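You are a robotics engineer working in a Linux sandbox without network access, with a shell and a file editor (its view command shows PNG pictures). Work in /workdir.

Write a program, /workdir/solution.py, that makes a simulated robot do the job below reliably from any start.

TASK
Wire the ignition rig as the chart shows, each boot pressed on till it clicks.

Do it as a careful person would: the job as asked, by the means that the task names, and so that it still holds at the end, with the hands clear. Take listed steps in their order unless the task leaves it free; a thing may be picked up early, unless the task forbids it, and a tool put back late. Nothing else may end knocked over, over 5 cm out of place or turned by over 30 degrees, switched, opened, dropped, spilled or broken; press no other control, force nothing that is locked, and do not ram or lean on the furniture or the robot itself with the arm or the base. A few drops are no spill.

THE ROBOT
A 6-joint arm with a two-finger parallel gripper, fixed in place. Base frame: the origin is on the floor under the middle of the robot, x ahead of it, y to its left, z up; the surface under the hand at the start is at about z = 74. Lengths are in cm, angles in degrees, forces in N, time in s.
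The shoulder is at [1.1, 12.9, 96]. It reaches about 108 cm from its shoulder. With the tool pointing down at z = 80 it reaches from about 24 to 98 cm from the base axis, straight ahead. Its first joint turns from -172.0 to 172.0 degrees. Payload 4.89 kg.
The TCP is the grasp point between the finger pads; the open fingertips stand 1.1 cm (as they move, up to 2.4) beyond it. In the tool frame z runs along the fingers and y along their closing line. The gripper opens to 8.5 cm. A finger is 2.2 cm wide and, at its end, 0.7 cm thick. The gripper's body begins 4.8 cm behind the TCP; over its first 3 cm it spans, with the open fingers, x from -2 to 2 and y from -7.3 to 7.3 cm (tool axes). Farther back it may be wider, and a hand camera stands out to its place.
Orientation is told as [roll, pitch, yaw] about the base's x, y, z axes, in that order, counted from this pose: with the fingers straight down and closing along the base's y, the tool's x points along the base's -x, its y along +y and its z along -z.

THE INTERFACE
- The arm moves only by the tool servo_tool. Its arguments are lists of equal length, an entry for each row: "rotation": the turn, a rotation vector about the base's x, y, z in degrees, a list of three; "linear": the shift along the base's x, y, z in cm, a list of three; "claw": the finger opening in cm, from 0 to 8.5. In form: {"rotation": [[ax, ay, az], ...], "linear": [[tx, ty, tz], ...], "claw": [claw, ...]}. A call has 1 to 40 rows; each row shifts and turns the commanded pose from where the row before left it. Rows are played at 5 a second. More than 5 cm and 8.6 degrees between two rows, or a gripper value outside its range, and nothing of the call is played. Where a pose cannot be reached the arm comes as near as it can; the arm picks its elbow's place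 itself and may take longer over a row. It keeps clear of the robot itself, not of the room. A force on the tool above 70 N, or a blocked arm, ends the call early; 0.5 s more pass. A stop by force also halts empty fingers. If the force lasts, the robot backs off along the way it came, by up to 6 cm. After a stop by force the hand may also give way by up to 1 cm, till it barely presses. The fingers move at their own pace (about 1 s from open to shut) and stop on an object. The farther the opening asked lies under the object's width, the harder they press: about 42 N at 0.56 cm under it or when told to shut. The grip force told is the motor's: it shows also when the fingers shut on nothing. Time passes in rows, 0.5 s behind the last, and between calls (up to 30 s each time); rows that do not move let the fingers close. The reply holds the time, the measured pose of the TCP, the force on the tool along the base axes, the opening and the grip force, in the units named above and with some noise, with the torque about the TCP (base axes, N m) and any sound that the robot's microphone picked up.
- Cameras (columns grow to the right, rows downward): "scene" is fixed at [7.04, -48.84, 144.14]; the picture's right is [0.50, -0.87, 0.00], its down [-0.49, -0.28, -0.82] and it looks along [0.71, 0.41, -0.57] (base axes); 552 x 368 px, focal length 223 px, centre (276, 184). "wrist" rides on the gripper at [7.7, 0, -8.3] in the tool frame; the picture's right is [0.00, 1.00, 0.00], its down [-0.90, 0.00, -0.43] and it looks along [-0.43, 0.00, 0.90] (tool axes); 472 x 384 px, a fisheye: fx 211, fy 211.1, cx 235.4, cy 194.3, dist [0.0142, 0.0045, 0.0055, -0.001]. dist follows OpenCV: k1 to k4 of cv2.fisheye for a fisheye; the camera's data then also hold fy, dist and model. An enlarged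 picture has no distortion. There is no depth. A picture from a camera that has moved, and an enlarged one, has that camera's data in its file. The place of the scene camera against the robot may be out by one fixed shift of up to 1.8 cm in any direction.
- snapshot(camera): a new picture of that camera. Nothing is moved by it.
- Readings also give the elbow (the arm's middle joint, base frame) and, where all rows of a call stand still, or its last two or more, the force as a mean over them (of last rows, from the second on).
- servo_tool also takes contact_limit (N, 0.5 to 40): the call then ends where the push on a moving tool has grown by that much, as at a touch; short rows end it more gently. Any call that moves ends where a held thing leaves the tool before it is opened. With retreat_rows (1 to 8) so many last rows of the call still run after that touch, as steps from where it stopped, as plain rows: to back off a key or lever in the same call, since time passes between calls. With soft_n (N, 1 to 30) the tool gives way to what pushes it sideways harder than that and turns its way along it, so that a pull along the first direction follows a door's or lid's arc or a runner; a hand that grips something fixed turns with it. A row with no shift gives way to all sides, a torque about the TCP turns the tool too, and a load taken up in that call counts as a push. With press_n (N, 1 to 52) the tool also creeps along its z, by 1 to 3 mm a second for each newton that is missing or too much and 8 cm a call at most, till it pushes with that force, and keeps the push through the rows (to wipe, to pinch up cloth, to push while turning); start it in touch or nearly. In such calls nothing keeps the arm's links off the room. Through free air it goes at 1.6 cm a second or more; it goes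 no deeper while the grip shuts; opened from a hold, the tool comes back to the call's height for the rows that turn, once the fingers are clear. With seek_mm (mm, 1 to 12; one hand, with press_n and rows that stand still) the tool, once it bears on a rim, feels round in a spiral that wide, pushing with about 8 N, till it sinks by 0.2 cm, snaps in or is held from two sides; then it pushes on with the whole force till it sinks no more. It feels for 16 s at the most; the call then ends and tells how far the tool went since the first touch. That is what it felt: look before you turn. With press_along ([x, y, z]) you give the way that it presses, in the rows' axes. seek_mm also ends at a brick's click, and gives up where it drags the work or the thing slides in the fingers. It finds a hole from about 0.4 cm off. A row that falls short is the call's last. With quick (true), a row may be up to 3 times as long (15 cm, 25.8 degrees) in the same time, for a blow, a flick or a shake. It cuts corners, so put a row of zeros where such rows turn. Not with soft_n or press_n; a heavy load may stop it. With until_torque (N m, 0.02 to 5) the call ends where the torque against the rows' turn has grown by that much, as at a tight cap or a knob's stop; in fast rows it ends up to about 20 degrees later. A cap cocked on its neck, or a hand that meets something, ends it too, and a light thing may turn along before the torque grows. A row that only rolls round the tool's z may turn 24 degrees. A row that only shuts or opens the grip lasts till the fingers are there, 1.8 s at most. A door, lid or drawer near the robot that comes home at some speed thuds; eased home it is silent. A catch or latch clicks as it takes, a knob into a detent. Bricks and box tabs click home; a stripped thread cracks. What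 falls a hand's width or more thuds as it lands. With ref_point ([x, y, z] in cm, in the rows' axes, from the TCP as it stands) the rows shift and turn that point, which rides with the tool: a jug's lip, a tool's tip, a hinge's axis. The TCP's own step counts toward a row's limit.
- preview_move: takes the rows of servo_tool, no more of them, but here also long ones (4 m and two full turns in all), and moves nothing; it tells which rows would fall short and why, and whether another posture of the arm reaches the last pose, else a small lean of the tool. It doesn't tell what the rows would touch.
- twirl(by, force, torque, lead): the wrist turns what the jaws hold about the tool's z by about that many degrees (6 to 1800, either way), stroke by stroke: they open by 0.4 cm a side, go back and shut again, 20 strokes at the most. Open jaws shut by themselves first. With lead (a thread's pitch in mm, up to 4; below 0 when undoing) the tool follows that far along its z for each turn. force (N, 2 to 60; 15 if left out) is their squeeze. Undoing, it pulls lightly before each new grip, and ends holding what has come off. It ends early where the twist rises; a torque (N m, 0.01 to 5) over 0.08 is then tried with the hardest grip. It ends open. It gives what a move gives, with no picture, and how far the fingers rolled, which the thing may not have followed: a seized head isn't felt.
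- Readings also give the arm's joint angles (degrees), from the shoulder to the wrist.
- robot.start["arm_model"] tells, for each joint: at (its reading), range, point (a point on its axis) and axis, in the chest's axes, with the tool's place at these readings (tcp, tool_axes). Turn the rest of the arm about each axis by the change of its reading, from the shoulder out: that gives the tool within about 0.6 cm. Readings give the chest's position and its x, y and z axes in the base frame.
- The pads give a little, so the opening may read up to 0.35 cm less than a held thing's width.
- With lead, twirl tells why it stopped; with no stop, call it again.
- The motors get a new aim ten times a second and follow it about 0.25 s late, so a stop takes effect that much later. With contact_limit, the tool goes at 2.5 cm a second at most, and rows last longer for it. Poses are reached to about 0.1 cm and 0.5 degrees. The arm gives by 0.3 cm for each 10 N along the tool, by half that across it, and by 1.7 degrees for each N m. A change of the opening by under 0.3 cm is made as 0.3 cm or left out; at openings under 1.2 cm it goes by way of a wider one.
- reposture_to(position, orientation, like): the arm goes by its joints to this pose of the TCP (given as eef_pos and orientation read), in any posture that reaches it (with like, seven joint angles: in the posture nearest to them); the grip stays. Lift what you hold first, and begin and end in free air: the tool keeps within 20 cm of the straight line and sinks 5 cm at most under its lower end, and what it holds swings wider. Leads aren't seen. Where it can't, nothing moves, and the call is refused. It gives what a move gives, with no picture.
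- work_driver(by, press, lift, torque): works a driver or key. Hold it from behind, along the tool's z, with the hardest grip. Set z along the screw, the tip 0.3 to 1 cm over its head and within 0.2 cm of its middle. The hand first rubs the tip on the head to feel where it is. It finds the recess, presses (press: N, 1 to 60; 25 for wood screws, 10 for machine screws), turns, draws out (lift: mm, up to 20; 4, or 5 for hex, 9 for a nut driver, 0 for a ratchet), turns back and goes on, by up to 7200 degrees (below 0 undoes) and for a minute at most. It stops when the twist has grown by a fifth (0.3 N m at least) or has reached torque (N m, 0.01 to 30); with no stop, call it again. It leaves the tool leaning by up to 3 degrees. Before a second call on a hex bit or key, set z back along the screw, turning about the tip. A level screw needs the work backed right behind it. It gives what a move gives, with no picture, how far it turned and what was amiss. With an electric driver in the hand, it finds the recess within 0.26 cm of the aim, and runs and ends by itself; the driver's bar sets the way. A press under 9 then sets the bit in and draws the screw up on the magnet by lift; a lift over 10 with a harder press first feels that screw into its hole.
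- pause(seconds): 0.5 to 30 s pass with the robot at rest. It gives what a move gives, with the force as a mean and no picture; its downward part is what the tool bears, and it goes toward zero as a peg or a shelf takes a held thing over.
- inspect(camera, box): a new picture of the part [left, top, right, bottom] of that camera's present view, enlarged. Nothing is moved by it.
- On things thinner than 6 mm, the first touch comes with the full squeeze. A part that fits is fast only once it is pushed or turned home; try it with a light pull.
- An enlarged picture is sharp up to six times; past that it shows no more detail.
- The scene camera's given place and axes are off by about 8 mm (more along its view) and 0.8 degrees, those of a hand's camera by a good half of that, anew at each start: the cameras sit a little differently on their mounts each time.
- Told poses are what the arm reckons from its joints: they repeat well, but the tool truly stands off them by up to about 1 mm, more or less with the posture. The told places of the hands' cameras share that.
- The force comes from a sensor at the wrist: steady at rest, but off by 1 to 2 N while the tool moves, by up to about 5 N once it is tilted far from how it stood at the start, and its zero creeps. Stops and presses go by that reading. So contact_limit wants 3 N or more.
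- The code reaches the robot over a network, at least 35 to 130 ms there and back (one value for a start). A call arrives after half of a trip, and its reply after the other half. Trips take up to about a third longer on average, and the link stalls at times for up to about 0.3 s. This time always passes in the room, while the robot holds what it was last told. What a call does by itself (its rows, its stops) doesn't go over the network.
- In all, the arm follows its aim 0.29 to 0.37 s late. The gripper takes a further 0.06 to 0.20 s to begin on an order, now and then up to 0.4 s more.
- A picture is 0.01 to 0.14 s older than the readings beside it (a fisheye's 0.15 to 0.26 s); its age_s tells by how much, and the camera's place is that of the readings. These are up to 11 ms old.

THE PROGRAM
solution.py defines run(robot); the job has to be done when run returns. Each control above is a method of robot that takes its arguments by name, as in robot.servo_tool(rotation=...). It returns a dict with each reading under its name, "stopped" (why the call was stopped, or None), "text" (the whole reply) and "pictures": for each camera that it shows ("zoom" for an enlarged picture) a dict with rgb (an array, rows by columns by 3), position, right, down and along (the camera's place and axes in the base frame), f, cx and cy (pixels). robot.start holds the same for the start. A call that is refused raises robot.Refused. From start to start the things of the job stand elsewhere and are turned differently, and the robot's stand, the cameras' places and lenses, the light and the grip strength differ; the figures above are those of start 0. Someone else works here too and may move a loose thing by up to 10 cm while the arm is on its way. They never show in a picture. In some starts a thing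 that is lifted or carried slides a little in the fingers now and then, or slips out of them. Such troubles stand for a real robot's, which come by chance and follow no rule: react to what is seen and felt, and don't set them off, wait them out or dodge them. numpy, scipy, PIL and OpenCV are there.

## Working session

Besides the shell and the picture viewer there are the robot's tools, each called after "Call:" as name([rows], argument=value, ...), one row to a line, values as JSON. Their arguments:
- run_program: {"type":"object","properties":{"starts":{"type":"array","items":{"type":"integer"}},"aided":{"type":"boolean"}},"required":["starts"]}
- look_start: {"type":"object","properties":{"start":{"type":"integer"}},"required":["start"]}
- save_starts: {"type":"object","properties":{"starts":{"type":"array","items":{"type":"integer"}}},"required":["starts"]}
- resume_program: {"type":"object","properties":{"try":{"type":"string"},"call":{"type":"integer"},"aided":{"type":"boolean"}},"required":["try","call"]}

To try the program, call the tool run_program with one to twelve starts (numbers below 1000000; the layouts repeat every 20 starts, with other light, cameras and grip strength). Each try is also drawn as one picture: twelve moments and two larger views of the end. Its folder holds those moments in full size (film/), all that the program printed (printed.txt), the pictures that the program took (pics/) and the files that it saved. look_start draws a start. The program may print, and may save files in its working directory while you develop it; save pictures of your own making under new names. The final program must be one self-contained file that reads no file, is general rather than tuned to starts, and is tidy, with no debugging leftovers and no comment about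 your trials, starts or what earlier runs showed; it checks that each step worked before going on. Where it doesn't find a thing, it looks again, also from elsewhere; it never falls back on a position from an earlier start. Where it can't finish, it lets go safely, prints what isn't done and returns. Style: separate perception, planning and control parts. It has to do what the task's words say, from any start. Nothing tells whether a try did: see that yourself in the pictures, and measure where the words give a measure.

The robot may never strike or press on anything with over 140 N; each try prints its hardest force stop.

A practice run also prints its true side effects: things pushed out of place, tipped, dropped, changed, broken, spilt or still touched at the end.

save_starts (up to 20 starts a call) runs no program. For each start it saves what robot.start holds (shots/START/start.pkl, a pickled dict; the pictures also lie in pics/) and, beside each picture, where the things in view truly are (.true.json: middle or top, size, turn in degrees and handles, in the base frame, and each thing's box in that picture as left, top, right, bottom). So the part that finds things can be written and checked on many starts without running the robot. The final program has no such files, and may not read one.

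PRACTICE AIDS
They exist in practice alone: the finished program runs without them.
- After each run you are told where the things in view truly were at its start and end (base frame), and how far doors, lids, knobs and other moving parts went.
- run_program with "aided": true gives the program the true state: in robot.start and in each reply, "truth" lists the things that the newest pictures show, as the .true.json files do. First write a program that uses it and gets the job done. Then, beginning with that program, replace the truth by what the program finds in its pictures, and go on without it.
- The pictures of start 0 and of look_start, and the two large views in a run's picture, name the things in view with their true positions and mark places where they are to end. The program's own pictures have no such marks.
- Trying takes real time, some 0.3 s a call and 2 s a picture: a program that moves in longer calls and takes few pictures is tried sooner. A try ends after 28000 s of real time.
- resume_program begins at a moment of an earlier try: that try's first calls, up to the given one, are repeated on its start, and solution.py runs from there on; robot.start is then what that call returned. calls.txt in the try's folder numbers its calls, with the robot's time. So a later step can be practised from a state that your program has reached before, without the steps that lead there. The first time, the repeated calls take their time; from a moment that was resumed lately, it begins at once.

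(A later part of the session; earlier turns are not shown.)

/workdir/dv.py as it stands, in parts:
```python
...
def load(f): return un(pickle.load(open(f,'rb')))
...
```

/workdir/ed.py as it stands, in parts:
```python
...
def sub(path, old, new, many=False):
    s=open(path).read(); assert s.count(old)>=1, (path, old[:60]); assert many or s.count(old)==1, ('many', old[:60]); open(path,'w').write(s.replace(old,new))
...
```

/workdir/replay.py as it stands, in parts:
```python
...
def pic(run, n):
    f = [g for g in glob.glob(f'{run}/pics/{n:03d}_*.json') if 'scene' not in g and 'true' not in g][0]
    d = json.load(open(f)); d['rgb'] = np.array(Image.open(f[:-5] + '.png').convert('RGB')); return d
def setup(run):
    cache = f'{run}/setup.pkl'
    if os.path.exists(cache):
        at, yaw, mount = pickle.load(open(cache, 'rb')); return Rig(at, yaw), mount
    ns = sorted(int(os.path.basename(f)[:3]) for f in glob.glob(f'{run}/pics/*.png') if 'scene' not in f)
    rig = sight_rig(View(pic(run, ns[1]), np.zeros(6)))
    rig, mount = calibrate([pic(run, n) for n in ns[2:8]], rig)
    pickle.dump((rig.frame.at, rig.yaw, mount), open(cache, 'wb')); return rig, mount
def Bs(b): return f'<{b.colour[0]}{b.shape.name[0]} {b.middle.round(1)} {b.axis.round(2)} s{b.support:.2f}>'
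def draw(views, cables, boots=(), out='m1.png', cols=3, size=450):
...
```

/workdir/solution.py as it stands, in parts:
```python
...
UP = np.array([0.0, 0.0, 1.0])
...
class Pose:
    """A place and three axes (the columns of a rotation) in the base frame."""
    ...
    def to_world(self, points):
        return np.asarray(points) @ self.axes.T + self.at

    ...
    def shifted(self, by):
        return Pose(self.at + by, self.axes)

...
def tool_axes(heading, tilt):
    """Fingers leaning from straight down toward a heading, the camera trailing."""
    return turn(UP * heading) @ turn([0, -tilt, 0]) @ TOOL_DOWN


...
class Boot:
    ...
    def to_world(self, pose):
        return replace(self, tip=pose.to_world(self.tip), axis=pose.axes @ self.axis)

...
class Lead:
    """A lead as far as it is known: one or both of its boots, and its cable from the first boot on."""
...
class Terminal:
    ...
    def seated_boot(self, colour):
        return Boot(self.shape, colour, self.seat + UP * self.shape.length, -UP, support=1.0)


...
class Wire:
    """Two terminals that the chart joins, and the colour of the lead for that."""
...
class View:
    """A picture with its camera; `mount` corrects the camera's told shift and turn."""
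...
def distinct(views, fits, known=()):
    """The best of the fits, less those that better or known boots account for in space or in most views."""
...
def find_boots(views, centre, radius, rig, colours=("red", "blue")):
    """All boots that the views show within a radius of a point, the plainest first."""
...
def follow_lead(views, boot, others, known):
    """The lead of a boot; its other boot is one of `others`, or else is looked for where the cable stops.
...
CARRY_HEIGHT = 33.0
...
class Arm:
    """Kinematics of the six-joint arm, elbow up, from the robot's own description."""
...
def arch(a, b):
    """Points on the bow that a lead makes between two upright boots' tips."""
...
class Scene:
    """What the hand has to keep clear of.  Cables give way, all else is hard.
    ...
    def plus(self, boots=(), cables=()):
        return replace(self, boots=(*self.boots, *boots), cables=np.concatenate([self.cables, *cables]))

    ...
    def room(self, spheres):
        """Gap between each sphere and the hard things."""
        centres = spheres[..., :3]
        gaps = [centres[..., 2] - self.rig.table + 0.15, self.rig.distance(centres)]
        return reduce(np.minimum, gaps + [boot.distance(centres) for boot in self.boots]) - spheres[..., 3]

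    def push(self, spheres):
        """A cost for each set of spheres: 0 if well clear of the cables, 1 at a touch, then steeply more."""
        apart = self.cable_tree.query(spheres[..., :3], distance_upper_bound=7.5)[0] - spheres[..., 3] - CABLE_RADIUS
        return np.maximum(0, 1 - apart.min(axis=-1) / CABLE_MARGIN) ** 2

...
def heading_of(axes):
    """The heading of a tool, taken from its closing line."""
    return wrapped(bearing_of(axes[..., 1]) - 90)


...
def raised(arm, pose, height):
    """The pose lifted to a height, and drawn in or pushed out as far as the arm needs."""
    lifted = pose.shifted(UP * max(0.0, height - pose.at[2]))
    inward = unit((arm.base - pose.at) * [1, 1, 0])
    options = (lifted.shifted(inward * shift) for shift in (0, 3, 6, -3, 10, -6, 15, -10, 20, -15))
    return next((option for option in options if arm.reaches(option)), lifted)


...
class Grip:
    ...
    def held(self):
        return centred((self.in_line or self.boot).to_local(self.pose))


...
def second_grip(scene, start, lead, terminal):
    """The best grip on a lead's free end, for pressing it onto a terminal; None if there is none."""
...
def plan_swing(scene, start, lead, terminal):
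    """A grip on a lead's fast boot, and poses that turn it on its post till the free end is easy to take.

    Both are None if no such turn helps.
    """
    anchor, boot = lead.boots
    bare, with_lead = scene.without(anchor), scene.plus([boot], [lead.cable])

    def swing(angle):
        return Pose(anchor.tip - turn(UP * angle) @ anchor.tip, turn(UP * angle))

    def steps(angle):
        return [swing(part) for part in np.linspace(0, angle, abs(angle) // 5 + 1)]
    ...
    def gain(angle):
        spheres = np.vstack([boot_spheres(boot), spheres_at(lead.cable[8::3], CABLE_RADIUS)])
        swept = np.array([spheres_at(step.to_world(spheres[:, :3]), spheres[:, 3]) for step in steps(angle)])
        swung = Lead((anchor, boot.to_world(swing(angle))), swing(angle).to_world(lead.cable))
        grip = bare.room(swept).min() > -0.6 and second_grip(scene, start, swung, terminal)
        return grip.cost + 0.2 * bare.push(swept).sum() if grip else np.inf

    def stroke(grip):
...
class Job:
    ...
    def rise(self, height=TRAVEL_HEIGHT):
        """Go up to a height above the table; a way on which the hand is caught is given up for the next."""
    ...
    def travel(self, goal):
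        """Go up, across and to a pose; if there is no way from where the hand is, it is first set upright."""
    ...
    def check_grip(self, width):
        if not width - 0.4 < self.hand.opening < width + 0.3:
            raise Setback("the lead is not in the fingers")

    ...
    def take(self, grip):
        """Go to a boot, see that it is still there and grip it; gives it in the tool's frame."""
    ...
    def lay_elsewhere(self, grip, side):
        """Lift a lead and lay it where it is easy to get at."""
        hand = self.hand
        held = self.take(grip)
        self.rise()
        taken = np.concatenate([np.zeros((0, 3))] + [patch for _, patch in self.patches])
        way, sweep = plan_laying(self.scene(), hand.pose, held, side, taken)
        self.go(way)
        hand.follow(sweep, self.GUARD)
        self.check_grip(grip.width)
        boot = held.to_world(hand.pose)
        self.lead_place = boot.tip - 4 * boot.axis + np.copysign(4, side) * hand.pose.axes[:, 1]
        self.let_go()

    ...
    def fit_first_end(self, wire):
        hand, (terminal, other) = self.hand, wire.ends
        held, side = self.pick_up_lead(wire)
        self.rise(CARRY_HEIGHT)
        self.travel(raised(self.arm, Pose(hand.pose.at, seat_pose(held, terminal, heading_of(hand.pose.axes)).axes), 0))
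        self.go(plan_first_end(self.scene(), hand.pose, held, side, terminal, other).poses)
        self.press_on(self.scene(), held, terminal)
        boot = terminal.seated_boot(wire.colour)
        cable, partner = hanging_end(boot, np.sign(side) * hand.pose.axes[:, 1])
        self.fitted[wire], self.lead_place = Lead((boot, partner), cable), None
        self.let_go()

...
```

```bash
cd /workdir && sed -n 285,470p src/c_planning.py
```

```text
def circling_way(scene, start, goal, held):
    """The way with a dangling lead between two poses high above the table: on an arc round the front of the rig."""
    middle = scene.rig.frame.to_world([4.5, 4, 0])
    ends = (np.array([start.at, goal.at]) - middle) * [1, 1, 0]
    near, far = np.linalg.norm(ends, axis=1)
    ways = []
    for wide, long_way in product((0, 26, 32), (False, True)):
        line = [start] + between(start, goal, long_way, 2.0)
        share = np.linspace(0, 1, len(line))
        radii = np.maximum(near + share * (far - near), np.minimum(near + 60 * share, far + 60 * (1 - share)).clip(0, wide))
        poses = [Pose(middle + radius * bearing(angle) + UP * (pose.at[2] - middle[2]), pose.axes)
                 for pose, radius, angle in zip(line, radii, np.linspace(*bearing_of(ends) % 360, len(line)))]
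        lead = np.array([dangling(held.to_world(pose)) for pose in poses])
        snags = scene.push(lead) + np.maximum(0, -scene.room(lead).min(axis=1))
        ways.append(Way(poses[1:], 0.3 * (scene.toll(poses, 3.0) + snags.sum())))
    return cheapest(ways)


def route(scene, start, goal, height, opening, load=NO_LOAD):
    """The way from a pose high above the table, across at about that height and down; None if there is none."""
    down, floor = None, min(0.2, scene.rate([goal], opening, load)[0].clip(-0.5)[0] - 0.1)
    for way in climbs(scene, goal, height, opening, load, floor):
        down = cheapest([down, way])
        if way.cost < 0.03 * len(way.poses):
            break
    over = down and crossing_way(scene, start, down.poses[-1], opening, load)
    return over and Way(over.poses + down.poses[-2::-1], over.cost + down.cost)


# ---- Looking ----------------------------------------------------------------

def look_pose(point, heading, slant, distance, ahead=12.0):
    """Tool pose whose camera sees a point from `slant` off the vertical, clear of the fingers."""
    axes = tool_axes(heading, slant - ahead)
    sight = np.sin(np.radians(slant)) * bearing(heading) - np.cos(np.radians(slant)) * UP
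    return Pose(point - distance * sight - axes @ CAMERA_IN_TOOL, axes)


def in_sight(scene, eye, points):
    """The share of the points that nothing hard hides from an eye."""
    lines = points[:, None] + unit(eye - points)[:, None] * np.arange(1.5, 22, 0.5)[:, None]
    return np.mean(scene.room(spheres_at(lines, 0.1)).min(axis=1) > 0)


def look_poses(scene, point, slant, distance, headings, count, rise=0.0):
    """Up to `count` free poses that see a point from well apart; early headings are preferred."""
    probes = point + np.array([[0, 0, 0], [0, 0, 1.5], [0.9, 0, 0], [-0.9, 0, 0], [0, 0.9, 0], [0, -0.9, 0]])
    outward, options = bearing_of(point - scene.arm.base) + scene.swerve, []
    for (rank, heading), change in product(enumerate(headings), (0, 12, -12, 24)):
        pose = look_pose(point + UP * rise, outward + heading, slant + change, distance)
        farther = max(0.0, scene.rig.table + TRAVEL_HEIGHT - pose.at[2]) / np.cos(np.radians(slant + change))
        pose = look_pose(point + UP * rise, outward + heading, slant + change, distance + farther)
        if slant + change < 60 and scene.rate([pose], 3.0, slack=-6)[0][0] > 1.5:
            hidden = 1 - in_sight(scene, pose.to_world(CAMERA_IN_TOOL), probes)
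            options.append((hidden + 0.02 * rank + 0.01 * abs(change), heading, pose))
    chosen = []
    for _, heading, pose in sorted(options, key=lambda option: option[0]):
        if len(chosen) < count and all(abs(wrapped(heading - other)) >= 30 for other, _ in chosen):
            chosen.append((heading, pose))
    return [pose for _, pose in sorted(chosen, key=lambda option: option[0])]


def inspection_poses(scene):
    """The middle of the room that fitted leads take up, and poses that see it from four sides."""
    middle = scene.rig.frame.to_world([4.5, 3.5, 13])
    return middle, look_poses(scene, middle, 45, 33, (0, 45, -45, 95, -95, 70, -70, 125, -125), 4)


def calibration_poses(rig):
    """Poses that see the cap and the coil from all round, and from both sides of the lens's axis."""
    middle = rig.frame.to_world([0, 6.5, 9])
    poses = []
    for heading, slant, distance, ahead, aside in ((0, 15, 29, 12, 13), (100, 30, 28, 25, 10), (0, 10, 42, 12, 0),
                                                   (0, 15, 29, 12, -13), (-100, 30, 28, 25, 10), (0, 45, 38, 12, 0)):
        pose = look_pose(middle, rig.yaw + heading, slant, distance, ahead)
        poses.append(pose.shifted(aside * pose.axes[:, 1]))
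    return middle, poses


def sees(scene, tool, boot):
    """Whether the hand's camera has a free view of a boot at the fingers."""
    eye = tool.to_world(CAMERA_IN_TOOL)
    points = boot.tip + np.linspace(0, boot.shape.length, 3)[:, None] * boot.axis
    lines = eye + (points - eye)[:, None] * np.linspace(0, 0.8, 12)[:, None]
    return scene.room(spheres_at(lines, 0.4)).min() > 0


# ---- Grips ------------------------------------------------------------------

@dataclass(frozen=True, eq=False)
class Grip:
    """A way to take hold of a boot: the tool's pose, the width between the pads and the opening to come in with.

    For a grip on the cable, `in_line` is where the boot would be if the cable ran straight on from the fingers.
    """
    boot: Boot
    pose: Pose
    width: float
    opening: float
    cost: float
    approach: list = None
    in_line: Boot = None

    @property
    def held(self):
        return centred((self.in_line or self.boot).to_local(self.pose))


def grip_pose(boot, facing, slant, depth, proud):
    """Tool pose that holds a boot at `slant` to the fingers, with the camera on the side `facing`.

    The boot's axis passes `depth` inside the pads' trailing corner, and its
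    mouth stands `proud` beyond their leading corner.
    """
    sine, cosine = np.sin(np.radians(slant)), np.cos(np.radians(slant))
    tool_x, tool_z = sine * boot.axis + cosine * facing, cosine * boot.axis - sine * facing
    corner = boot.mouth - (2 * PAD_HALF_WIDTH * sine + proud) * boot.axis - depth * facing
    at = corner + PAD_HALF_WIDTH * tool_x - fingertip_reach(2 * boot.shape.radius) * tool_z
    return Pose(at, np.column_stack([tool_x, np.cross(tool_z, tool_x), tool_z]))


def well_held(held):
    """Whether enough of a boot's tube lies between the pads, and its mouth stands clear of them."""
    shape, reach = held.shape, fingertip_reach(2 * held.shape.radius)
    tube = held.tip + np.linspace(shape.shoulder, shape.length, 40)[:, None] * held.axis
    gripped = np.mean((np.abs(tube[:, 0]) < PAD_HALF_WIDTH) & (tube[:, 2] < reach)) * (shape.length - shape.shoulder)
    proud = (held.mouth - [PAD_HALF_WIDTH, 0, reach]) @ held.axis
    return gripped > 0.6 and proud > 0 and 15 < slant_of(held) < 62


def rank_grips(scene, boot, width, poses, costs):
    """Those of the poses that can be got into, as grips, the best first."""
    gaps, pushes = scene.rate(poses, width)
    free = np.flatnonzero(gaps > 0.2)
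    grips = []
    for spare in (1.5, 0.8):
        rated = [scene.rate([poses[n].backed(back) for n in free], width + spare) for back in (0, 2.5, 5)]
        gap, push = np.min([r[0] for r in rated], axis=0), np.sum([r[1] for r in rated], axis=0)
        total = (np.take(costs, free) + pushes[free] + push + 0.5 * (1.5 - spare) + 2 * np.clip(0.6 - gap, 0, 1)
                 + 10 * max(0.0, 0.7 - boot.support))
        grips += [Grip(boot, poses[free[n]], width, width + spare, total[n]) for n in np.flatnonzero(gap > 0.2)]
    grips.sort(key=lambda grip: grip.cost)
    return (grip for grip in grips if sees(scene, grip.pose, boot))


def cable_side(pose, point, anchor):
    """Where a lead's fast end lies as seen from the hand at `point`: 0 ahead, 180 behind the camera."""
    return wrapped(bearing_of(anchor - point) - heading_of(pose.axes))


def pressing_grips(scene, boot):
    """Grips on a boot from which it can be pressed on."""
    proud = 0.4 if boot.shape is SHORT else 0.8
    _, top = across(boot.axis)
    top = top if top[2] >= 0 else -top
    if abs(boot.axis[2]) > 0.6:
        choices = product(range(0, 360, 10), (30, 37, 44, 50), ((1.05, 0), (0.85, 0.8)))
    else:
        choices = product((0, -15, 15), (26, 31, 36, 42), ((0.72, 0), (0.55, 0.7)))
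    poses, costs = [], []
    for roll, slant, (depth, cost) in choices:
        poses.append(grip_pose(boot, turn(boot.axis * roll) @ top, slant, depth, proud))
        costs.append(cost + 0.04 * abs(slant - 35) + 2 * abs(poses[-1].axes[2, 1]))
    return rank_grips(scene.without(boot), boot, 2 * boot.shape.radius, poses, costs)


def lifting_grips(scene, boot, leg):
    """Grips on a boot or on its leg of the cable, good only for putting the lead elsewhere."""
    def grips_at(others, point, axis, width, toll, ways):
        poses, costs = [], []
        leans = [(0, 0)] + list(product(range(0, 360, 20), (18, 36, 54)))
        for (heading, tilt), way, (short, cost) in product(leans, ways, ((0, 0), (0.2, 0.6), (0.4, 1.2), (0.55, 1.8))):
            tool_z = tool_axes(heading, tilt)[:, 2]
            tool_y = way * unit(np.cross(tool_z, axis))
            if abs(tool_z @ axis) < 0.9:
                at = point - (fingertip_reach(width) - 0.6 + short) * tool_z
                poses.append(Pose(at, np.column_stack([np.cross(tool_y, tool_z), tool_y, tool_z])))
                costs.append(toll + cost + 0.02 * tilt + 2 * abs(tool_y[2]) + (way < 0))
        return rank_grips(others, boot, width, poses, costs)

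    def on_cable(n):
        point, axis = leg[n - 2:n + 3].mean(axis=0), unit(leg[n - 4] - leg[n + 4])
        reach = length_of(leg[:n + 1])
        return (replace(grip, in_line=replace(boot, tip=point + reach * axis, axis=axis)) for grip in
                grips_at(scene.without_cable(leg[:n + 8]), point, axis, 2 * CABLE_RADIUS, 1 + 0.1 * reach, (1,)))
```

```bash
cd /workdir && cat src/d_control.py; cat dev_resume.py; cat dev_log.py | head -80; cat replay.py; cat ed.py; cat build.sh devbuild.sh; cat mkresume.py
```

```text
# =============================================================================
# Control
# =============================================================================

class Hand:
    """Moves the tool, works the fingers and takes pictures."""

    MAX_ROWS = 40

    def __init__(self, robot):
        self.robot = robot
        self.mount = np.zeros(6)
        self.heard = ""
        self._read(robot.start)
        self.claw = min(8.5, self.opening)
        self.lens = robot.start["pictures"]["wrist"]
        told = View(self.lens, self.mount).camera
        self.camera_in_tool = Pose(self.pose.to_local(told.at), self.pose.axes.T @ told.axes)

    def _read(self, reply):
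        axes = Rotation.from_euler("xyz", reply["orientation"], degrees=True).as_matrix() @ TOOL_DOWN
        self.pose = Pose(np.array(reply["eef_pos"], float), axes)
        self.force = np.array(reply["force"], float)
        self.opening = reply["opening"]
        self.stopped = reply.get("stopped")
        self.heard += str(reply.get("heard", ""))

    def rows(self, shifts, turns=None, **options):
        """Play rows with the grip as it is; True if they all ran."""
        turns = np.zeros((len(shifts), 3)) if turns is None else turns
        for first in range(0, len(shifts), self.MAX_ROWS):
            part = slice(first, first + self.MAX_ROWS)
            try:
                self._read(self.robot.servo_tool(rotation=np.asarray(turns[part], float).tolist(),
                                                 linear=np.asarray(shifts[part], float).tolist(),
                                                 claw=[self.claw] * len(shifts[part]), **options))
            except self.robot.Refused as refusal:
                raise Setback(f"a move was refused ({refusal})") from refusal
            if self.stopped:
                return False
        return True

    def rest(self, seconds=0.5):
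        self._read(self.robot.pause(seconds=seconds))

    def follow(self, poses, guard=None):
        """Go through the poses; a push of `guard` ends the move with a Setback."""
        chain = [self.pose] + through([self.pose, *poses], 4.5) + [poses[-1]]
        shifts = [b.at - a.at for a, b in zip(chain, chain[1:])]
        turns = [turn_of(b.axes @ a.axes.T) for a, b in zip(chain, chain[1:])]
        done = self.rows(shifts, turns, **({"contact_limit": guard} if guard else {}))
        if not done or np.linalg.norm(self.pose.at - poses[-1].at) > 1.0:
            raise Setback("the hand fell short of where it was sent" if done else "the hand met something")

    def move(self, goal, step=2.5, guard=None):
        self.follow(between(self.pose, goal, step=step), guard)

    def settle(self, goal):
        """Take out what the last move fell short by."""
        for _ in range(2):
            miss = np.linalg.norm(goal.at - self.pose.at), np.linalg.norm(turn_of(goal.axes @ self.pose.axes.T))
            if miss[0] > 0.05 or miss[1] > 0.4:
                self.move(goal, step=1.0)

    def set_opening(self, claw):
        self.claw = float(claw)
        self.rows(np.zeros((3, 3)))

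    def overview(self):
        self.rest()
        return View(self.robot.snapshot(camera="wrist")["pictures"]["wrist"], self.mount)

    def close_up(self, point, radius, rest=True):
        """An enlarged picture of what lies within a radius of a point."""
        if rest:
            self.rest()
        axes = self.pose.axes @ self.camera_in_tool.axes
        now = View({**self.lens, "position": self.pose.to_world(self.camera_in_tool.at),
                    "right": axes[:, 0], "down": axes[:, 1], "along": axes[:, 2]}, self.mount)
        size = np.array(now.rgb.shape[1::-1])
        half = np.clip(now.focal[0] * np.arctan2(radius, np.linalg.norm(point - now.camera.at)), 39, 130)
        middle = np.clip(now.project(point), half, size - half)
        box = [int(value) for value in np.r_[middle - half, middle + half]]
        return View(self.robot.inspect(camera="wrist", box=box)["pictures"]["zoom"], self.mount)

    def press(self, held, terminal, force, rocking):
        """Push the held boot down over a terminal; True at the click.

        The tool feels for the post.  If the boot then sticks part way on, it is rocked.
        """
        self.rest()
        zero, self.heard = self.force, ""
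        pushing = {"press_n": force, "press_along": [0, 0, -1]}
        self.rows(np.zeros((5, 3)), seek_mm=5, **pushing)
        if terminal.top[2] - self.pose.to_world(held.mouth)[2] > 0.4:
            for sweep in (rocking, -2 * rocking, rocking):
                if not self.clicked():
                    turns = [self.pose.axes[:, 1] * sweep / 6] * 6 + [np.zeros(3)] * 2
                    self.rows(np.zeros((8, 3)), turns, ref_point=(terminal.top - self.pose.at).tolist(), **pushing)
        self.ease(zero)
        return self.clicked()

    def clicked(self):
        return any(sound in self.heard for sound in ("snap", "click"))

    def ease(self, zero):
        """Give way till the force is back at its reading in free air."""
        for _ in range(5):
            push = self.force - zero
            if np.linalg.norm(push) < 4:
                break
            self.rows([push * [0.012, 0.012, 0.028]] + [np.zeros(3)] * 3)

def _resume(robot):
    import glob
    robot.start["pictures"] = robot.snapshot(camera="wrist")["pictures"]
    job = Job(robot)
    job.rig = Rig(*RIG); job.hand.mount = np.array(MOUNT)
    T = job.rig.terminals
    W = {'1': Wire('red', (T['plug 1'], T['rear left tower'])), '2': Wire('red', (T['plug 2'], T['front left tower'])),
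         '3': Wire('red', (T['plug 3'], T['rear right tower'])), '4': Wire('red', (T['plug 4'], T['front right tower'])), 'b': Wire('blue', (T['coil'], T['centre tower']))}
    job.wires = [W[k] for k in '12b34']
    for k in DONE:
        w = W[k]; bs = tuple(e.seated_boot(w.colour) for e in w.ends); job.seated |= set(w.ends); job.fitted[w] = Lead(bs, arch(bs[0].tip, bs[1].tip))
    for k in HALF:
        w = W[k]; b = w.ends[0].seated_boot(w.colour); job.seated.add(w.ends[0]); job.fitted[w] = Lead((b,), np.array([b.tip, b.tip + UP]))
    if job.fitted: job.inspect()
    job.wire_up(); job.rise()
    print(job.unfinished())
_run = _resume


# ---- dev logging ----
import pickle, time, traceback
_log = open('log.txt', 'w'); _n = [0]; _H = [None]; _T = [None]
def L(*a):
    with np.printoptions(precision=2, suppress=True, linewidth=200):
        print(f'[{_n[0]}]', *a, file=_log, flush=True)
def B(b):
    with np.printoptions(precision=2, suppress=True): return f'<{b.colour[0]}{b.shape.name[0]} {b.middle} {b.axis} s{b.support:.2f}>'
def show(x):
    if isinstance(x, Boot): return B(x)
    if isinstance(x, Lead): return '{' + ' '.join(map(B, x.boots)) + f' L{length_of(x.cable):.0f}' + '}'
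    if isinstance(x, Terminal): return x.name
    if isinstance(x, Wire): return x.ends[0].name
    if isinstance(x, Way): return f'way {x.cost:.1f} top {max(p.at[2] for p in x.poses) - 74:.0f} to {show(x.poses[-1])}'
    if isinstance(x, Grip): return f'grip {x.cost:.1f} op{x.opening:.1f} sl{slant_of(x.held):.0f} {show(x.pose)} {B(x.held)}'
    if isinstance(x, Pose): return f'P({np.round(x.at,1)} h{heading_of(x.axes):.0f})'
    if isinstance(x, np.ndarray): return f'arr{x.shape}' if x.size > 6 else str(np.round(x, 2))
    if isinstance(x, (list, tuple)): return '[' + ', '.join(map(show, x[:12] if not (x and isinstance(x[0], Pose)) else [x[0], x[-1]])) + ']'
    if isinstance(x, (str, int, float, bool, np.bool_)) or x is None: return str(round(x, 2) if isinstance(x, float) else x)
    return type(x).__name__
def _plain(x):
    if isinstance(x, View): return ('view', x.picture, _H[0].mount)
    if isinstance(x, Boot): return ('boot', x.shape.name, x.colour, x.tip, x.axis, x.support)
    if isinstance(x, Lead): return ('lead', _plain(list(x.boots)), x.cable)
    if isinstance(x, Pose): return ('pose', x.at, x.axes)
    if isinstance(x, Rig): return ('rig', x.frame.at, x.yaw)
    if isinstance(x, (list, tuple)): return [_plain(y) for y in x]
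    return x
def dump(name, things):
    pickle.dump(_plain(things), open(f'{name}_{_n[0]:04d}.pkl', 'wb'))
    if _T[0]: pickle.dump(_T[0], open(f'truth_{_n[0]:04d}.pkl', 'wb'))
def wrap(owner, name, save=False, enter=True, leave=True):
    f = getattr(owner, name) if isinstance(owner, type) else owner[name]
    def g(*a, **k):
        if enter: L('>', name, *map(show, a[1:]))
        try: r = f(*a, **k)
        except Setback as e:
            L('!', name, e); raise
        if leave and r is not None: L('<', name, show(r))
        if save: dump(name, [*a, r])
        return r
    if isinstance(owner, type): setattr(owner, name, g)
    else: owner[name] = g
class Spy:
    def __init__(self, robot): self._r = robot; self.start = robot.start; self.Refused = robot.Refused
    def __getattr__(self, name):
        f = getattr(self._r, name)
        def g(**k):
            r = f(**k); _n[0] += 1
            if 'truth' in r and name in ('inspect', 'snapshot'): _T[0] = r['truth']
            if r.get('stopped') or r.get('heard'): L('   reply', name, str(r.get('stopped'))[:110], r.get('heard'), r.get('force'))
            return r
        return g
for _name in ('fit_first_end', 'fit_second_end', 'recover', 'lay_elsewhere', 'take', 'sits_on_a_close_look'): wrap(Job, _name, leave=_name.startswith('sits'))
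wrap(Job, 'find_free_end', enter=False); wrap(Hand, 'press', enter=False)
for _name in ('plan_swing', 'plan_first_end', 'plan_second_end', 'wiring_order', 'calibrate'): wrap(globals(), _name, enter=False)
for _name in ('find_leads', 'boot_in_hand'): wrap(globals(), _name, True, False)
_V = [None]; _look = Job.look_from
def look_from(self, *a): _V[0] = _look(self, *a); return _V[0]
Job.look_from = look_from
def _after(name):
    f = getattr(Job, name)
    def g(self, *a):
        try: return f(self, *a)
        finally:
            dump(name, [_V[0], None, None, self.rig, list(self.fitted.values())])
            if name == 'inspect': L('inspect seated', len(self.seated), [f'{len(l.boots)}:{length_of(l.cable):.0f}/{l.cable[:,2].max()-74:.0f}' for l in self.fitted.values()])
    setattr(Job, name, g)
_after('inspect'); _after('find_free_end')
_rows = Hand.rows
def rows(self, shifts, turns=None, **o):
    r = _rows(self, shifts, turns, **o)
    if 'press_n' in o: L('     pressed', self.pose.at, 'F', self.force, 'op', self.opening)
    return r
Hand.rows = rows
_init = Hand.__init__
def init(self, robot): _init(self, robot); _H[0] = self
Hand.__init__ = init
import json, glob, pickle, os
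from PIL import Image
from core import *
def pic(run, n):
    f = [g for g in glob.glob(f'{run}/pics/{n:03d}_*.json') if 'scene' not in g and 'true' not in g][0]
    d = json.load(open(f)); d['rgb'] = np.array(Image.open(f[:-5] + '.png').convert('RGB')); return d
def setup(run):
    cache = f'{run}/setup.pkl'
    if os.path.exists(cache):
        at, yaw, mount = pickle.load(open(cache, 'rb')); return Rig(at, yaw), mount
    ns = sorted(int(os.path.basename(f)[:3]) for f in glob.glob(f'{run}/pics/*.png') if 'scene' not in f)
    rig = sight_rig(View(pic(run, ns[1]), np.zeros(6)))
    rig, mount = calibrate([pic(run, n) for n in ns[2:8]], rig)
    pickle.dump((rig.frame.at, rig.yaw, mount), open(cache, 'wb')); return rig, mount
def Bs(b): return f'<{b.colour[0]}{b.shape.name[0]} {b.middle.round(1)} {b.axis.round(2)} s{b.support:.2f}>'
def draw(views, cables, boots=(), out='m1.png', cols=3, size=450):
    from mont import mont
    ims = []
    for v in views:
        im = v.rgb[..., ::-1].copy()
        for k, c in enumerate(cables):
            for p in v.project(c): cv2.circle(im, tuple(np.clip(p, -1e4, 1e4).astype(int).tolist()), 1, [(0, 255, 255), (255, 255, 0), (255, 0, 255)][k % 3], -1)
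        for b in boots:
            a, m = np.clip(v.project(np.array([b.tip, b.mouth])), -1e4, 1e4).astype(int).tolist(); cv2.line(im, a, m, (0, 255, 0), 1)
        ims.append(im)
    mont(ims, out, cols, size)
P='src/c_planning.py'; J='src/e_job.py'; B='src/b_perception.py'; G='src/a_geometry.py'; C='src/d_control.py'
def sub(path, old, new, many=False):
    s=open(path).read(); assert s.count(old)>=1, (path, old[:60]); assert many or s.count(old)==1, ('many', old[:60]); open(path,'w').write(s.replace(old,new))
def block(path, first, nxt, new):
    s=open(path).read(); a=s.index(first); b=s.index(nxt,a+len(first)); open(path,'w').write(s[:a]+new+s[b:])
#!/bin/bash
cd /workdir; cat src/[a-z]_*.py > solution.py; cp solution.py core.py
if [ -n "$1" ]; then cat "$1" >> solution.py; fi
python3 -c "import solution"
#!/bin/bash
cd /workdir; ./build.sh dev_log.py; sed -i 's/TRIES_PER_WIRE = 7/TRIES_PER_WIRE = 4/' solution.py
import sys,glob,pickle,subprocess,numpy as np
run,done,half=sys.argv[1:4]
d=pickle.load(open(sorted(glob.glob(run+'/find_leads*'))[0],'rb'))
open('dev_tmp.py','w').write(open('dev_log.py').read()+f"\nRIG=({[float(x) for x in d[3][1]]},{float(d[3][2])}); MOUNT={[float(x) for x in d[0][0][2]]}; DONE='{done}'; HALF='{half}'\n"+open('dev_resume.py').read())
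subprocess.run(['./build.sh','dev_tmp.py'])
```

```bash
cd /workdir && cat > e_v6b.py <<'EOF'
from ed import *
sub(P, '''        radii = np.maximum(near + share * (far - near), np.minimum(near + 60 * share, far + 60 * (1 - share)).clip(0, wide))
''', '''        bulge = np.minimum(near + 60 * share, far + 60 * (1 - share)).clip(0, wide)
        radii = np.maximum(near + share * (far - near), bulge)
''')
sub(J, '''        held = self.take(grip)
        self.rise()
        taken =''', '''        held = self.take(grip)
        self.rise()
        self.check_grip(grip.width)
        taken =''')
sub(J, '''        self.rise(CARRY_HEIGHT)
        self.travel(raised(self.arm, Pose(hand.pose.at, seat''', '''        self.rise(CARRY_HEIGHT)
        self.check_grip(2 * held.shape.radius)
        self.travel(raised(self.arm, Pose(hand.pose.at, seat''')
EOF
PYTHONPATH=. python3 e_v6b.py && ./build.sh && awk 'length>120' solution.py; ls runs/043_start210 | head -20; ls runs/043_start210/pics | sed -n '1,6p'; python3 - <<'EOF'
import sys; sys.path.insert(0,'.')
from replay import *
run='runs/043_start210'
rig,mount=setup(run)
print(rig.frame.at, rig.yaw, mount)
vs=[View(pic(run,n),mount) for n in (581,584,587)]
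draw(vs,[],[],'m1.png',3,520)
EOF
```

```text
calls.txt
film
film.png
pics
printed.txt
solution.py
000_scene.json
000_scene.png
000_wrist.json
000_wrist.png
004_wrist.json
004_wrist.png
[61.6208597  -3.45259081 74.01026721] -0.012091845796994894 [ 0.08777335 -0.06803142 -0.25615835 -0.03348896  0.03575052  0.31354007]
```

```bash
cd /workdir && sed -n 95,286p src/a_geometry.py
```

```text
    stops = np.linspace(0, along[-1], int(along[-1] / step) + 2)
    return np.column_stack([np.interp(stops, along, column) for column in np.transpose(curve)])


def segment_distance(points, a, b):
    share = np.clip(np.sum((points - a) * (b - a), axis=-1) / np.sum((b - a) ** 2, axis=-1), 0, 1)
    return np.linalg.norm(points - a - share[..., None] * (b - a), axis=-1)


@dataclass(frozen=True, eq=False)
class Pose:
    """A place and three axes (the columns of a rotation) in the base frame."""
    at: np.ndarray
    axes: np.ndarray

    def to_world(self, points):
        return np.asarray(points) @ self.axes.T + self.at

    def to_local(self, points):
        return (np.asarray(points) - self.at) @ self.axes

    def shifted(self, by):
        return Pose(self.at + by, self.axes)

    def backed(self, distance):
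        """This tool pose, drawn back along the fingers."""
        return self.shifted(-distance * self.axes[:, 2])


def tool_axes(heading, tilt):
    """Fingers leaning from straight down toward a heading, the camera trailing."""
    return turn(UP * heading) @ turn([0, -tilt, 0]) @ TOOL_DOWN


@dataclass(frozen=True)
class BootShape:
    """A cone from the cable to the shoulder, then a grooved tube to the mouth.

    `shade` is the range of its brightness against that of its cable.
    """
    name: str
    neck: float
    radius: float
    shoulder: float
    groove: float
    length: float
    shade: tuple

    @property
    def flare(self):
        return (self.radius - self.neck) / self.shoulder


SHORT = BootShape("short", neck=0.39, radius=0.94, shoulder=0.9, groove=1.8, length=3.18, shade=(0.45, 2.0))
LONG = BootShape("long", neck=0.39, radius=0.84, shoulder=0.9, groove=2.19, length=4.19, shade=(0.0, 0.58))
PARTNERS = {"red": {SHORT: LONG, LONG: SHORT}, "blue": {SHORT: SHORT}}


@dataclass(frozen=True, eq=False)
class Boot:
    """The cable enters at `tip`; `axis` points from there to the mouth."""
    shape: BootShape
    colour: str
    tip: np.ndarray
    axis: np.ndarray
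    support: float = 0.0

    @property
    def mouth(self):
        return self.tip + self.axis * self.shape.length

    @property
    def middle(self):
        return self.tip + self.axis * self.shape.length / 2

    @property
    def partner_shape(self):
        """The shape of the boot on the lead's other end."""
        return PARTNERS[self.colour][self.shape]

    def to_world(self, pose):
        return replace(self, tip=pose.to_world(self.tip), axis=pose.axes @ self.axis)

    def to_local(self, pose):
        return replace(self, tip=pose.to_local(self.tip), axis=self.axis @ pose.axes)

    def distance(self, points):
        """About how far points lie outside the boot."""
        along, *aside = np.moveaxis((points - self.tip) @ np.column_stack([self.axis, *across(self.axis)]), -1, 0)
        off = np.sqrt(aside[0] ** 2 + aside[1] ** 2)
        radius = np.clip(self.shape.neck + self.shape.flare * along, self.shape.neck, self.shape.radius)
        return outside(off - radius, np.abs(along - self.shape.length / 2) - self.shape.length / 2)


@dataclass(frozen=True, eq=False)
class Lead:
    """A lead as far as it is known: one or both of its boots, and its cable from the first boot on."""
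    boots: tuple
    cable: np.ndarray

    @property
    def colour(self):
        return self.boots[0].colour

    def leg(self, boot):
        """The cable from a boot to near its middle; with no other boot to bear it out, only while it runs level."""
        leg = (self.cable if boot is self.boots[0] else self.cable[::-1])[:int(0.45 * len(self.cable))]
        return leg if len(self.boots) == 2 else leg[np.logical_and.accumulate(np.abs(leg[:, 2] - leg[0, 2]) < 1.2)]


def outside(*excess):
    """Signed distance from a box or cylinder, given the excess over each extent."""
    return np.sqrt(sum(np.maximum(part, 0) ** 2 for part in excess)) + np.minimum(reduce(np.maximum, excess), 0)


@dataclass(frozen=True, eq=False)
class Terminal:
    """An upright post that takes a boot; `depth` is how far a boot goes on."""
    name: str
    shape: BootShape
    top: np.ndarray
    depth: float

    @property
    def seat(self):
        return self.top - UP * self.depth

    def seated_boot(self, colour):
        return Boot(self.shape, colour, self.seat + UP * self.shape.length, -UP, support=1.0)


@dataclass(frozen=True, eq=False)
class Wire:
    """Two terminals that the chart joins, and the colour of the lead for that."""
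    colour: str
    ends: tuple

    def __str__(self):
        return f"the {self.colour} lead from the {self.ends[0].name} to the {self.ends[1].name}"


class Rig:
    """The rig.  Its frame stands on the table under the cap: x to the chart, y left."""

    TOWERS = {"rear left tower": (2.35, 2.35, 8.37), "rear right tower": (2.35, -2.35, 8.37),
              "front left tower": (-2.35, 2.35, 8.37), "front right tower": (-2.35, -2.35, 8.37),
              "centre tower": (0.0, 0.0, 9.57), "coil": (-0.7, 14.0, 10.93)}
    PLUGS = {f"plug {n + 1}": (12.0, 14.9 - 7.6 * n, 9.1) for n in range(4)}
    PLATE = ((-7.0, -14.5, 0.0), (16.5, 21.5, 0.85))
    HEAD = ((7.7, -12.0, 0.0), (15.4, 19.0, 4.2))
    BOLTS = ([(x, y, 1.35) for x in (-5.8, 6.6) for y in (-13.2, 20.2)]
             + [(x, y, 4.75) for x in (9.0, 14.5) for y in (-11.2, -4.0, 3.5, 11.0, 18.2)])
    CAP_RADIUS, CAP_TOP, COIL_RADIUS, COIL_TOP = 4.5, 6.6, 2.6, 9.2
    TABLE_FRONT, TABLE_RIGHT, TABLE_LEFT = -34.0, -53.0, 60.0
    CHART_FOOT, CHART_LEAN, CHART_SIZE = (25.7, 3.6, 0.0), 30.0, (41.5, 30.5)

    def __init__(self, origin, yaw):
        self.yaw = yaw
        self.frame = Pose(np.asarray(origin, float), turn(UP * yaw))
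        self.table = self.frame.at[2]
        self.terminals = {name: Terminal(name, SHORT, self.frame.to_world(top), 1.4)
                          for name, top in self.TOWERS.items()}
        self.terminals.update({name: Terminal(name, LONG, self.frame.to_world(top), 2.0)
                               for name, top in self.PLUGS.items()})
        self.posts = (
            [(0, 0, self.CAP_TOP, self.CAP_RADIUS), (-0.7, 14.0, self.COIL_TOP, self.COIL_RADIUS)]
            + [(x, y, z, 0.65) for x, y, z in self.TOWERS.values()]
            + [(x, y, z - 1.45, 0.9) for x, y, z in self.TOWERS.values()]
            + [(x, y, z, 0.55) for x, y, z in self.PLUGS.values()]
            + [(x, y, z - 3.1, 0.95) for x, y, z in self.PLUGS.values()]
            + [(x, y, z, 0.6) for x, y, z in self.BOLTS])
        right, up = np.array([0.0, -1.0, 0.0]), turn([0, self.CHART_LEAN, 0]) @ UP
        self.chart = Pose(self.frame.to_world(self.CHART_FOOT),
                          self.frame.axes @ np.column_stack([right, up, np.cross(right, up)]))

    def distance(self, points):
        """How far points lie from the rig and the chart."""
        local = self.frame.to_local(points)
        gaps = [outside(*np.moveaxis(np.maximum(low - local, local - high), -1, 0))
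                for low, high in (self.PLATE, self.HEAD)]
        x, y, z = np.moveaxis(local, -1, 0).astype(np.float32, order="C")
        gaps += [outside(np.sqrt((x - a) ** 2 + (y - b) ** 2) - radius, z - top) for a, b, top, radius in self.posts]
        x, y, z = np.moveaxis(self.chart.to_local(points), -1, 0)
        width, height = self.CHART_SIZE
        gaps.append(outside(np.abs(x) - width / 2 - 1, y - height - 1, z - 1, -z - 14))
        return reduce(np.minimum, gaps)

    def screens(self, points):
        """Which points lie in the chart, the cap, the coil or the room that fitted leads take up."""
        local = self.frame.to_local(points)
        bows = np.all((local > (-5, -9, 8)) & (local < (14, 17, 24)), axis=-1)
        return bows | (self.distance(points) < 0.6)
```

View /workdir/m1.png

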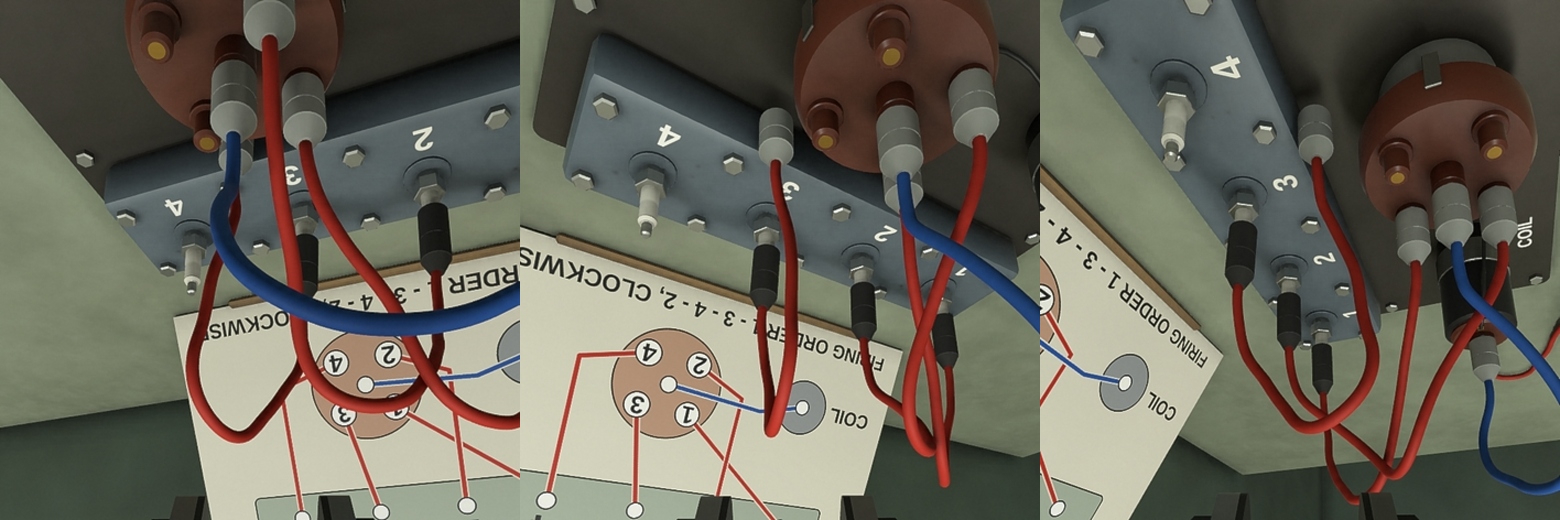

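```bash
cd /workdir && cat > e_v6c.py <<'EOF'
from ed import *
sub(P, '''        swung = Lead((anchor, boot.to_world(swing(angle))), swing(angle).to_world(lead.cable))
        grip = bare.room(swept).min() > -0.6 and second_grip(scene, start, swung, terminal)
        return grip.cost + 0.2 * bare.push(swept).sum() if grip else np.inf
''', '''        for lift, cost in ((0, 0), (1, 4), (2, 5), (3, 6)):
            if bare.room(swept + [0, 0, lift, 0]).min() > -0.6:
                end = swing(angle).shifted(UP * lift)
                grip = second_grip(scene, start, Lead((anchor, boot.to_world(end)), end.to_world(lead.cable)), terminal)
                return cost + grip.cost + 0.2 * bare.push(swept).sum() if grip else np.inf
        return np.inf
''')
sub(P, '''    Both are None if no such turn helps.
''', '''    Both are None if no such turn helps.  At a cost, a free end that hangs low may ride up on what is in its way.
''')
EOF
PYTHONPATH=. python3 e_v6c.py && ./build.sh && awk 'length>120' solution.py; cat > t210.py <<'EOF'
import sys,time; sys.path.insert(0,'.')
from replay import *
import pickle
run='runs/043_start210'
rig,mount=setup(run)
st=pickle.load(open(sorted(glob.glob('shots/*/start.pkl'))[0],'rb'))
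arm=Arm(st)
T=rig.terminals
W = {'1': Wire('red', (T['plug 1'], T['rear left tower'])), '2': Wire('red', (T['plug 2'], T['front left tower'])),
     '3': Wire('red', (T['plug 3'], T['rear right tower'])), '4': Wire('red', (T['plug 4'], T['front right tower'])), 'b': Wire('blue', (T['coil'], T['centre tower']))}
leads=[]
for k in '12b':
    w=W[k]; bs=tuple(e.seated_boot(w.colour) for e in w.ends); leads.append(Lead(bs,arch(bs[0].tip,bs[1].tip)))
anchor=T['plug 3'].seated_boot('red')
scene=Scene(arm,rig,tuple(b for l in leads for b in l.boots),np.concatenate([l.cable for l in leads])).plus([anchor])
vs=[View(pic(run,n),mount) for n in (581,584,587)]
end=np.array([68.3,-6.1,78.5])
boots=distinct(vs,find_boots(vs,end,14,rig,['red']),scene.boots)
lead=follow_lead(vs,anchor,boots,leads)
print([Bs(b) for b in lead.boots])
start=Pose(np.array([55,-5,105.]),tool_axes(0,30))
for lim in (10,13,16):
    t=time.time()
    g,poses=plan_swing(replace(scene,limit=lim),start,lead,T['rear right tower'])
    print(lim, g and (round(g.cost,1), round(heading_of(g.pose.axes)), round(heading_of(poses[-1].axes))), round(time.time()-t,1))
EOF
timeout 500 python3 t210.py
```

```text
['<rl [73.6 -3.8 83.2] [-0. -0. -1.] s1.00>', '<rs [68.2 -6.1 78.5] [ 0.03  0.02 -1.  ] s0.95>']
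10 (np.float64(7.2), 100, 130) 5.6
13 (np.float64(7.2), 100, 130) 5.6
16 (np.float64(7.2), 100, 130) 6.3
```

```bash
cd /workdir && python3 - <<'EOF'
import sys,subprocess; sys.path.insert(0,'.')
from replay import *
rig,mount=setup('runs/043_start210')
open('dev_tmp.py','w').write(open('dev_log.py').read()+f"\nRIG=({[float(x) for x in rig.frame.at]},{float(rig.yaw)}); MOUNT={[float(x) for x in mount]}; DONE='12b'; HALF='3'\n"+open('dev_resume.py').read().replace("_run = _resume","run = _resume"))
subprocess.run(['./build.sh','dev_tmp.py'])
EOF
tail -5 solution.py; sed -n 518,528p runs/043_start210/calls.txt | cut -c1-200
```

```text
        w = W[k]; b = w.ends[0].seated_boot(w.colour); job.seated.add(w.ends[0]); job.fitted[w] = Lead((b,), np.array([b.tip, b.tip + UP]))
    if job.fitted: job.inspect()
    job.wire_up(); job.rise()
    print(job.unfinished())
run = _resume
518 1370.1 s pause
519 1375.2 s servo_tool
520 1376.9 s servo_tool
521 1379.8 s servo_tool
522 1385.3 s servo_tool
523 1386.6 s servo_tool
524 1390.9 s servo_tool
525 1391.9 s pause
526 1392.0 s inspect
527 1394.5 s servo_tool
528 1395.5 s pause
```

```bash
cd /workdir && tail -n 22 dev_log.py && tail -n 3 solution.py && grep -n "lift, cost in" src/c_planning.py
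```

```text
    def g(self, *a):
        try: return f(self, *a)
        finally:
            dump(name, [_V[0], None, None, self.rig, list(self.fitted.values())])
            if name == 'inspect': L('inspect seated', len(self.seated), [f'{len(l.boots)}:{length_of(l.cable):.0f}/{l.cable[:,2].max()-74:.0f}' for l in self.fitted.values()])
    setattr(Job, name, g)
_after('inspect'); _after('find_free_end')
_rows = Hand.rows
def rows(self, shifts, turns=None, **o):
    r = _rows(self, shifts, turns, **o)
    if 'press_n' in o: L('     pressed', self.pose.at, 'F', self.force, 'op', self.opening)
    return r
Hand.rows = rows
_init = Hand.__init__
def init(self, robot): _init(self, robot); _H[0] = self
Hand.__init__ = init
_run = run
def run(robot):
    try: _run(Spy(robot))
    except Exception:
        L(traceback.format_exc()[-900:]); print(traceback.format_exc()[-150:])
    print('calls', _n[0], 'cpu', round(time.process_time()))
    job.wire_up(); job.rise()
    print(job.unfinished())
run = _resume
607:        for lift, cost in ((0, 0), (1, 4), (2, 5), (3, 6)):
```

```bash
cd /workdir && sed -i 's/^run = _resume$/_run = _resume/' dev_tmp.py && ./build.sh dev_tmp.py && tail -n 2 solution.py
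```

```text
    print(job.unfinished())
_run = _resume
```

Call:
resume_program(try="043_start210", call=524)

```text
start 210: the program ran to its end; ended at 2096 s after 273 calls; force stops 0; side effects: none; picture: runs/045_start210/film.png
truly, at the start (base frame, cm): blue coil lead middle [50.7, 19.5, 74.5]; short tower boot middle [44.4, 13.8, 74.9], turned 85.0 degrees; short tower boot middle [47.8, 11.1, 74.9], turned 20.0 degrees; red plug lead middle [57.8, 31.4, 74.4]; short tower boot middle [55.7, 22.3, 74.9], turned 2.0 degrees; long plug boot middle [60.1, 22.8, 74.8], turned -89.0 degrees; red plug lead middle [83.5, 32.7, 74.4]; short tower boot middle [76.5, 26.4, 74.9], turned -119.0 degrees; long plug boot middle [80.4, 24.3, 74.8], turned -125.0 degrees; red plug lead middle [49.4, -20.8, 74.4]; short tower boot middle [49.1, -11.6, 74.9], turned -97.0 degrees; long plug boot middle [53.3, -12.9, 74.8], turned -50.0 degrees; red plug lead middle [80.3, -31.3, 74.4]; short tower boot middle [77.7, -22.4, 74.9], turned -83.0 degrees; long plug boot middle [82.2, -22.7, 74.8], turned -36.0 degrees
truly, at the end (base frame, cm): blue coil lead middle [60.1, 2.7, 92.3]; short tower boot middle [61.7, -3.5, 83.8], turned -8.0 degrees; short tower boot middle [61.0, 10.5, 85.2], turned -120.0 degrees; red plug lead middle [66.6, -8.2, 91.1]; short tower boot middle [59.4, -5.8, 82.6], turned -130.0 degrees; long plug boot middle [73.7, -11.4, 83.3], turned -90.0 degrees; red plug lead middle [69.5, -5.8, 91.1]; short tower boot middle [64.1, -5.8, 82.6], turned 66.0 degrees; long plug boot middle [73.7, -3.7, 83.3], turned -2.0 degrees; red plug lead middle [69.0, 5.0, 91.0]; short tower boot middle [64.1, -1.1, 82.6], turned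 9.0 degrees; long plug boot middle [73.7, 11.4, 83.3], turned -104.0 degrees; red plug lead middle [66.4, 0.8, 90.8]; short tower boot middle [59.4, -1.1, 82.6], turned -32.0 degrees; long plug boot middle [73.6, 3.8, 83.3], turned 89.0 degrees
Trying again: the free end of the red lead from the plug 3 to the rear right tower cannot be got at.
Trying again: the free end of the red lead from the plug 3 to the rear right tower cannot be got at.
[]
calls 273 cpu 201
```

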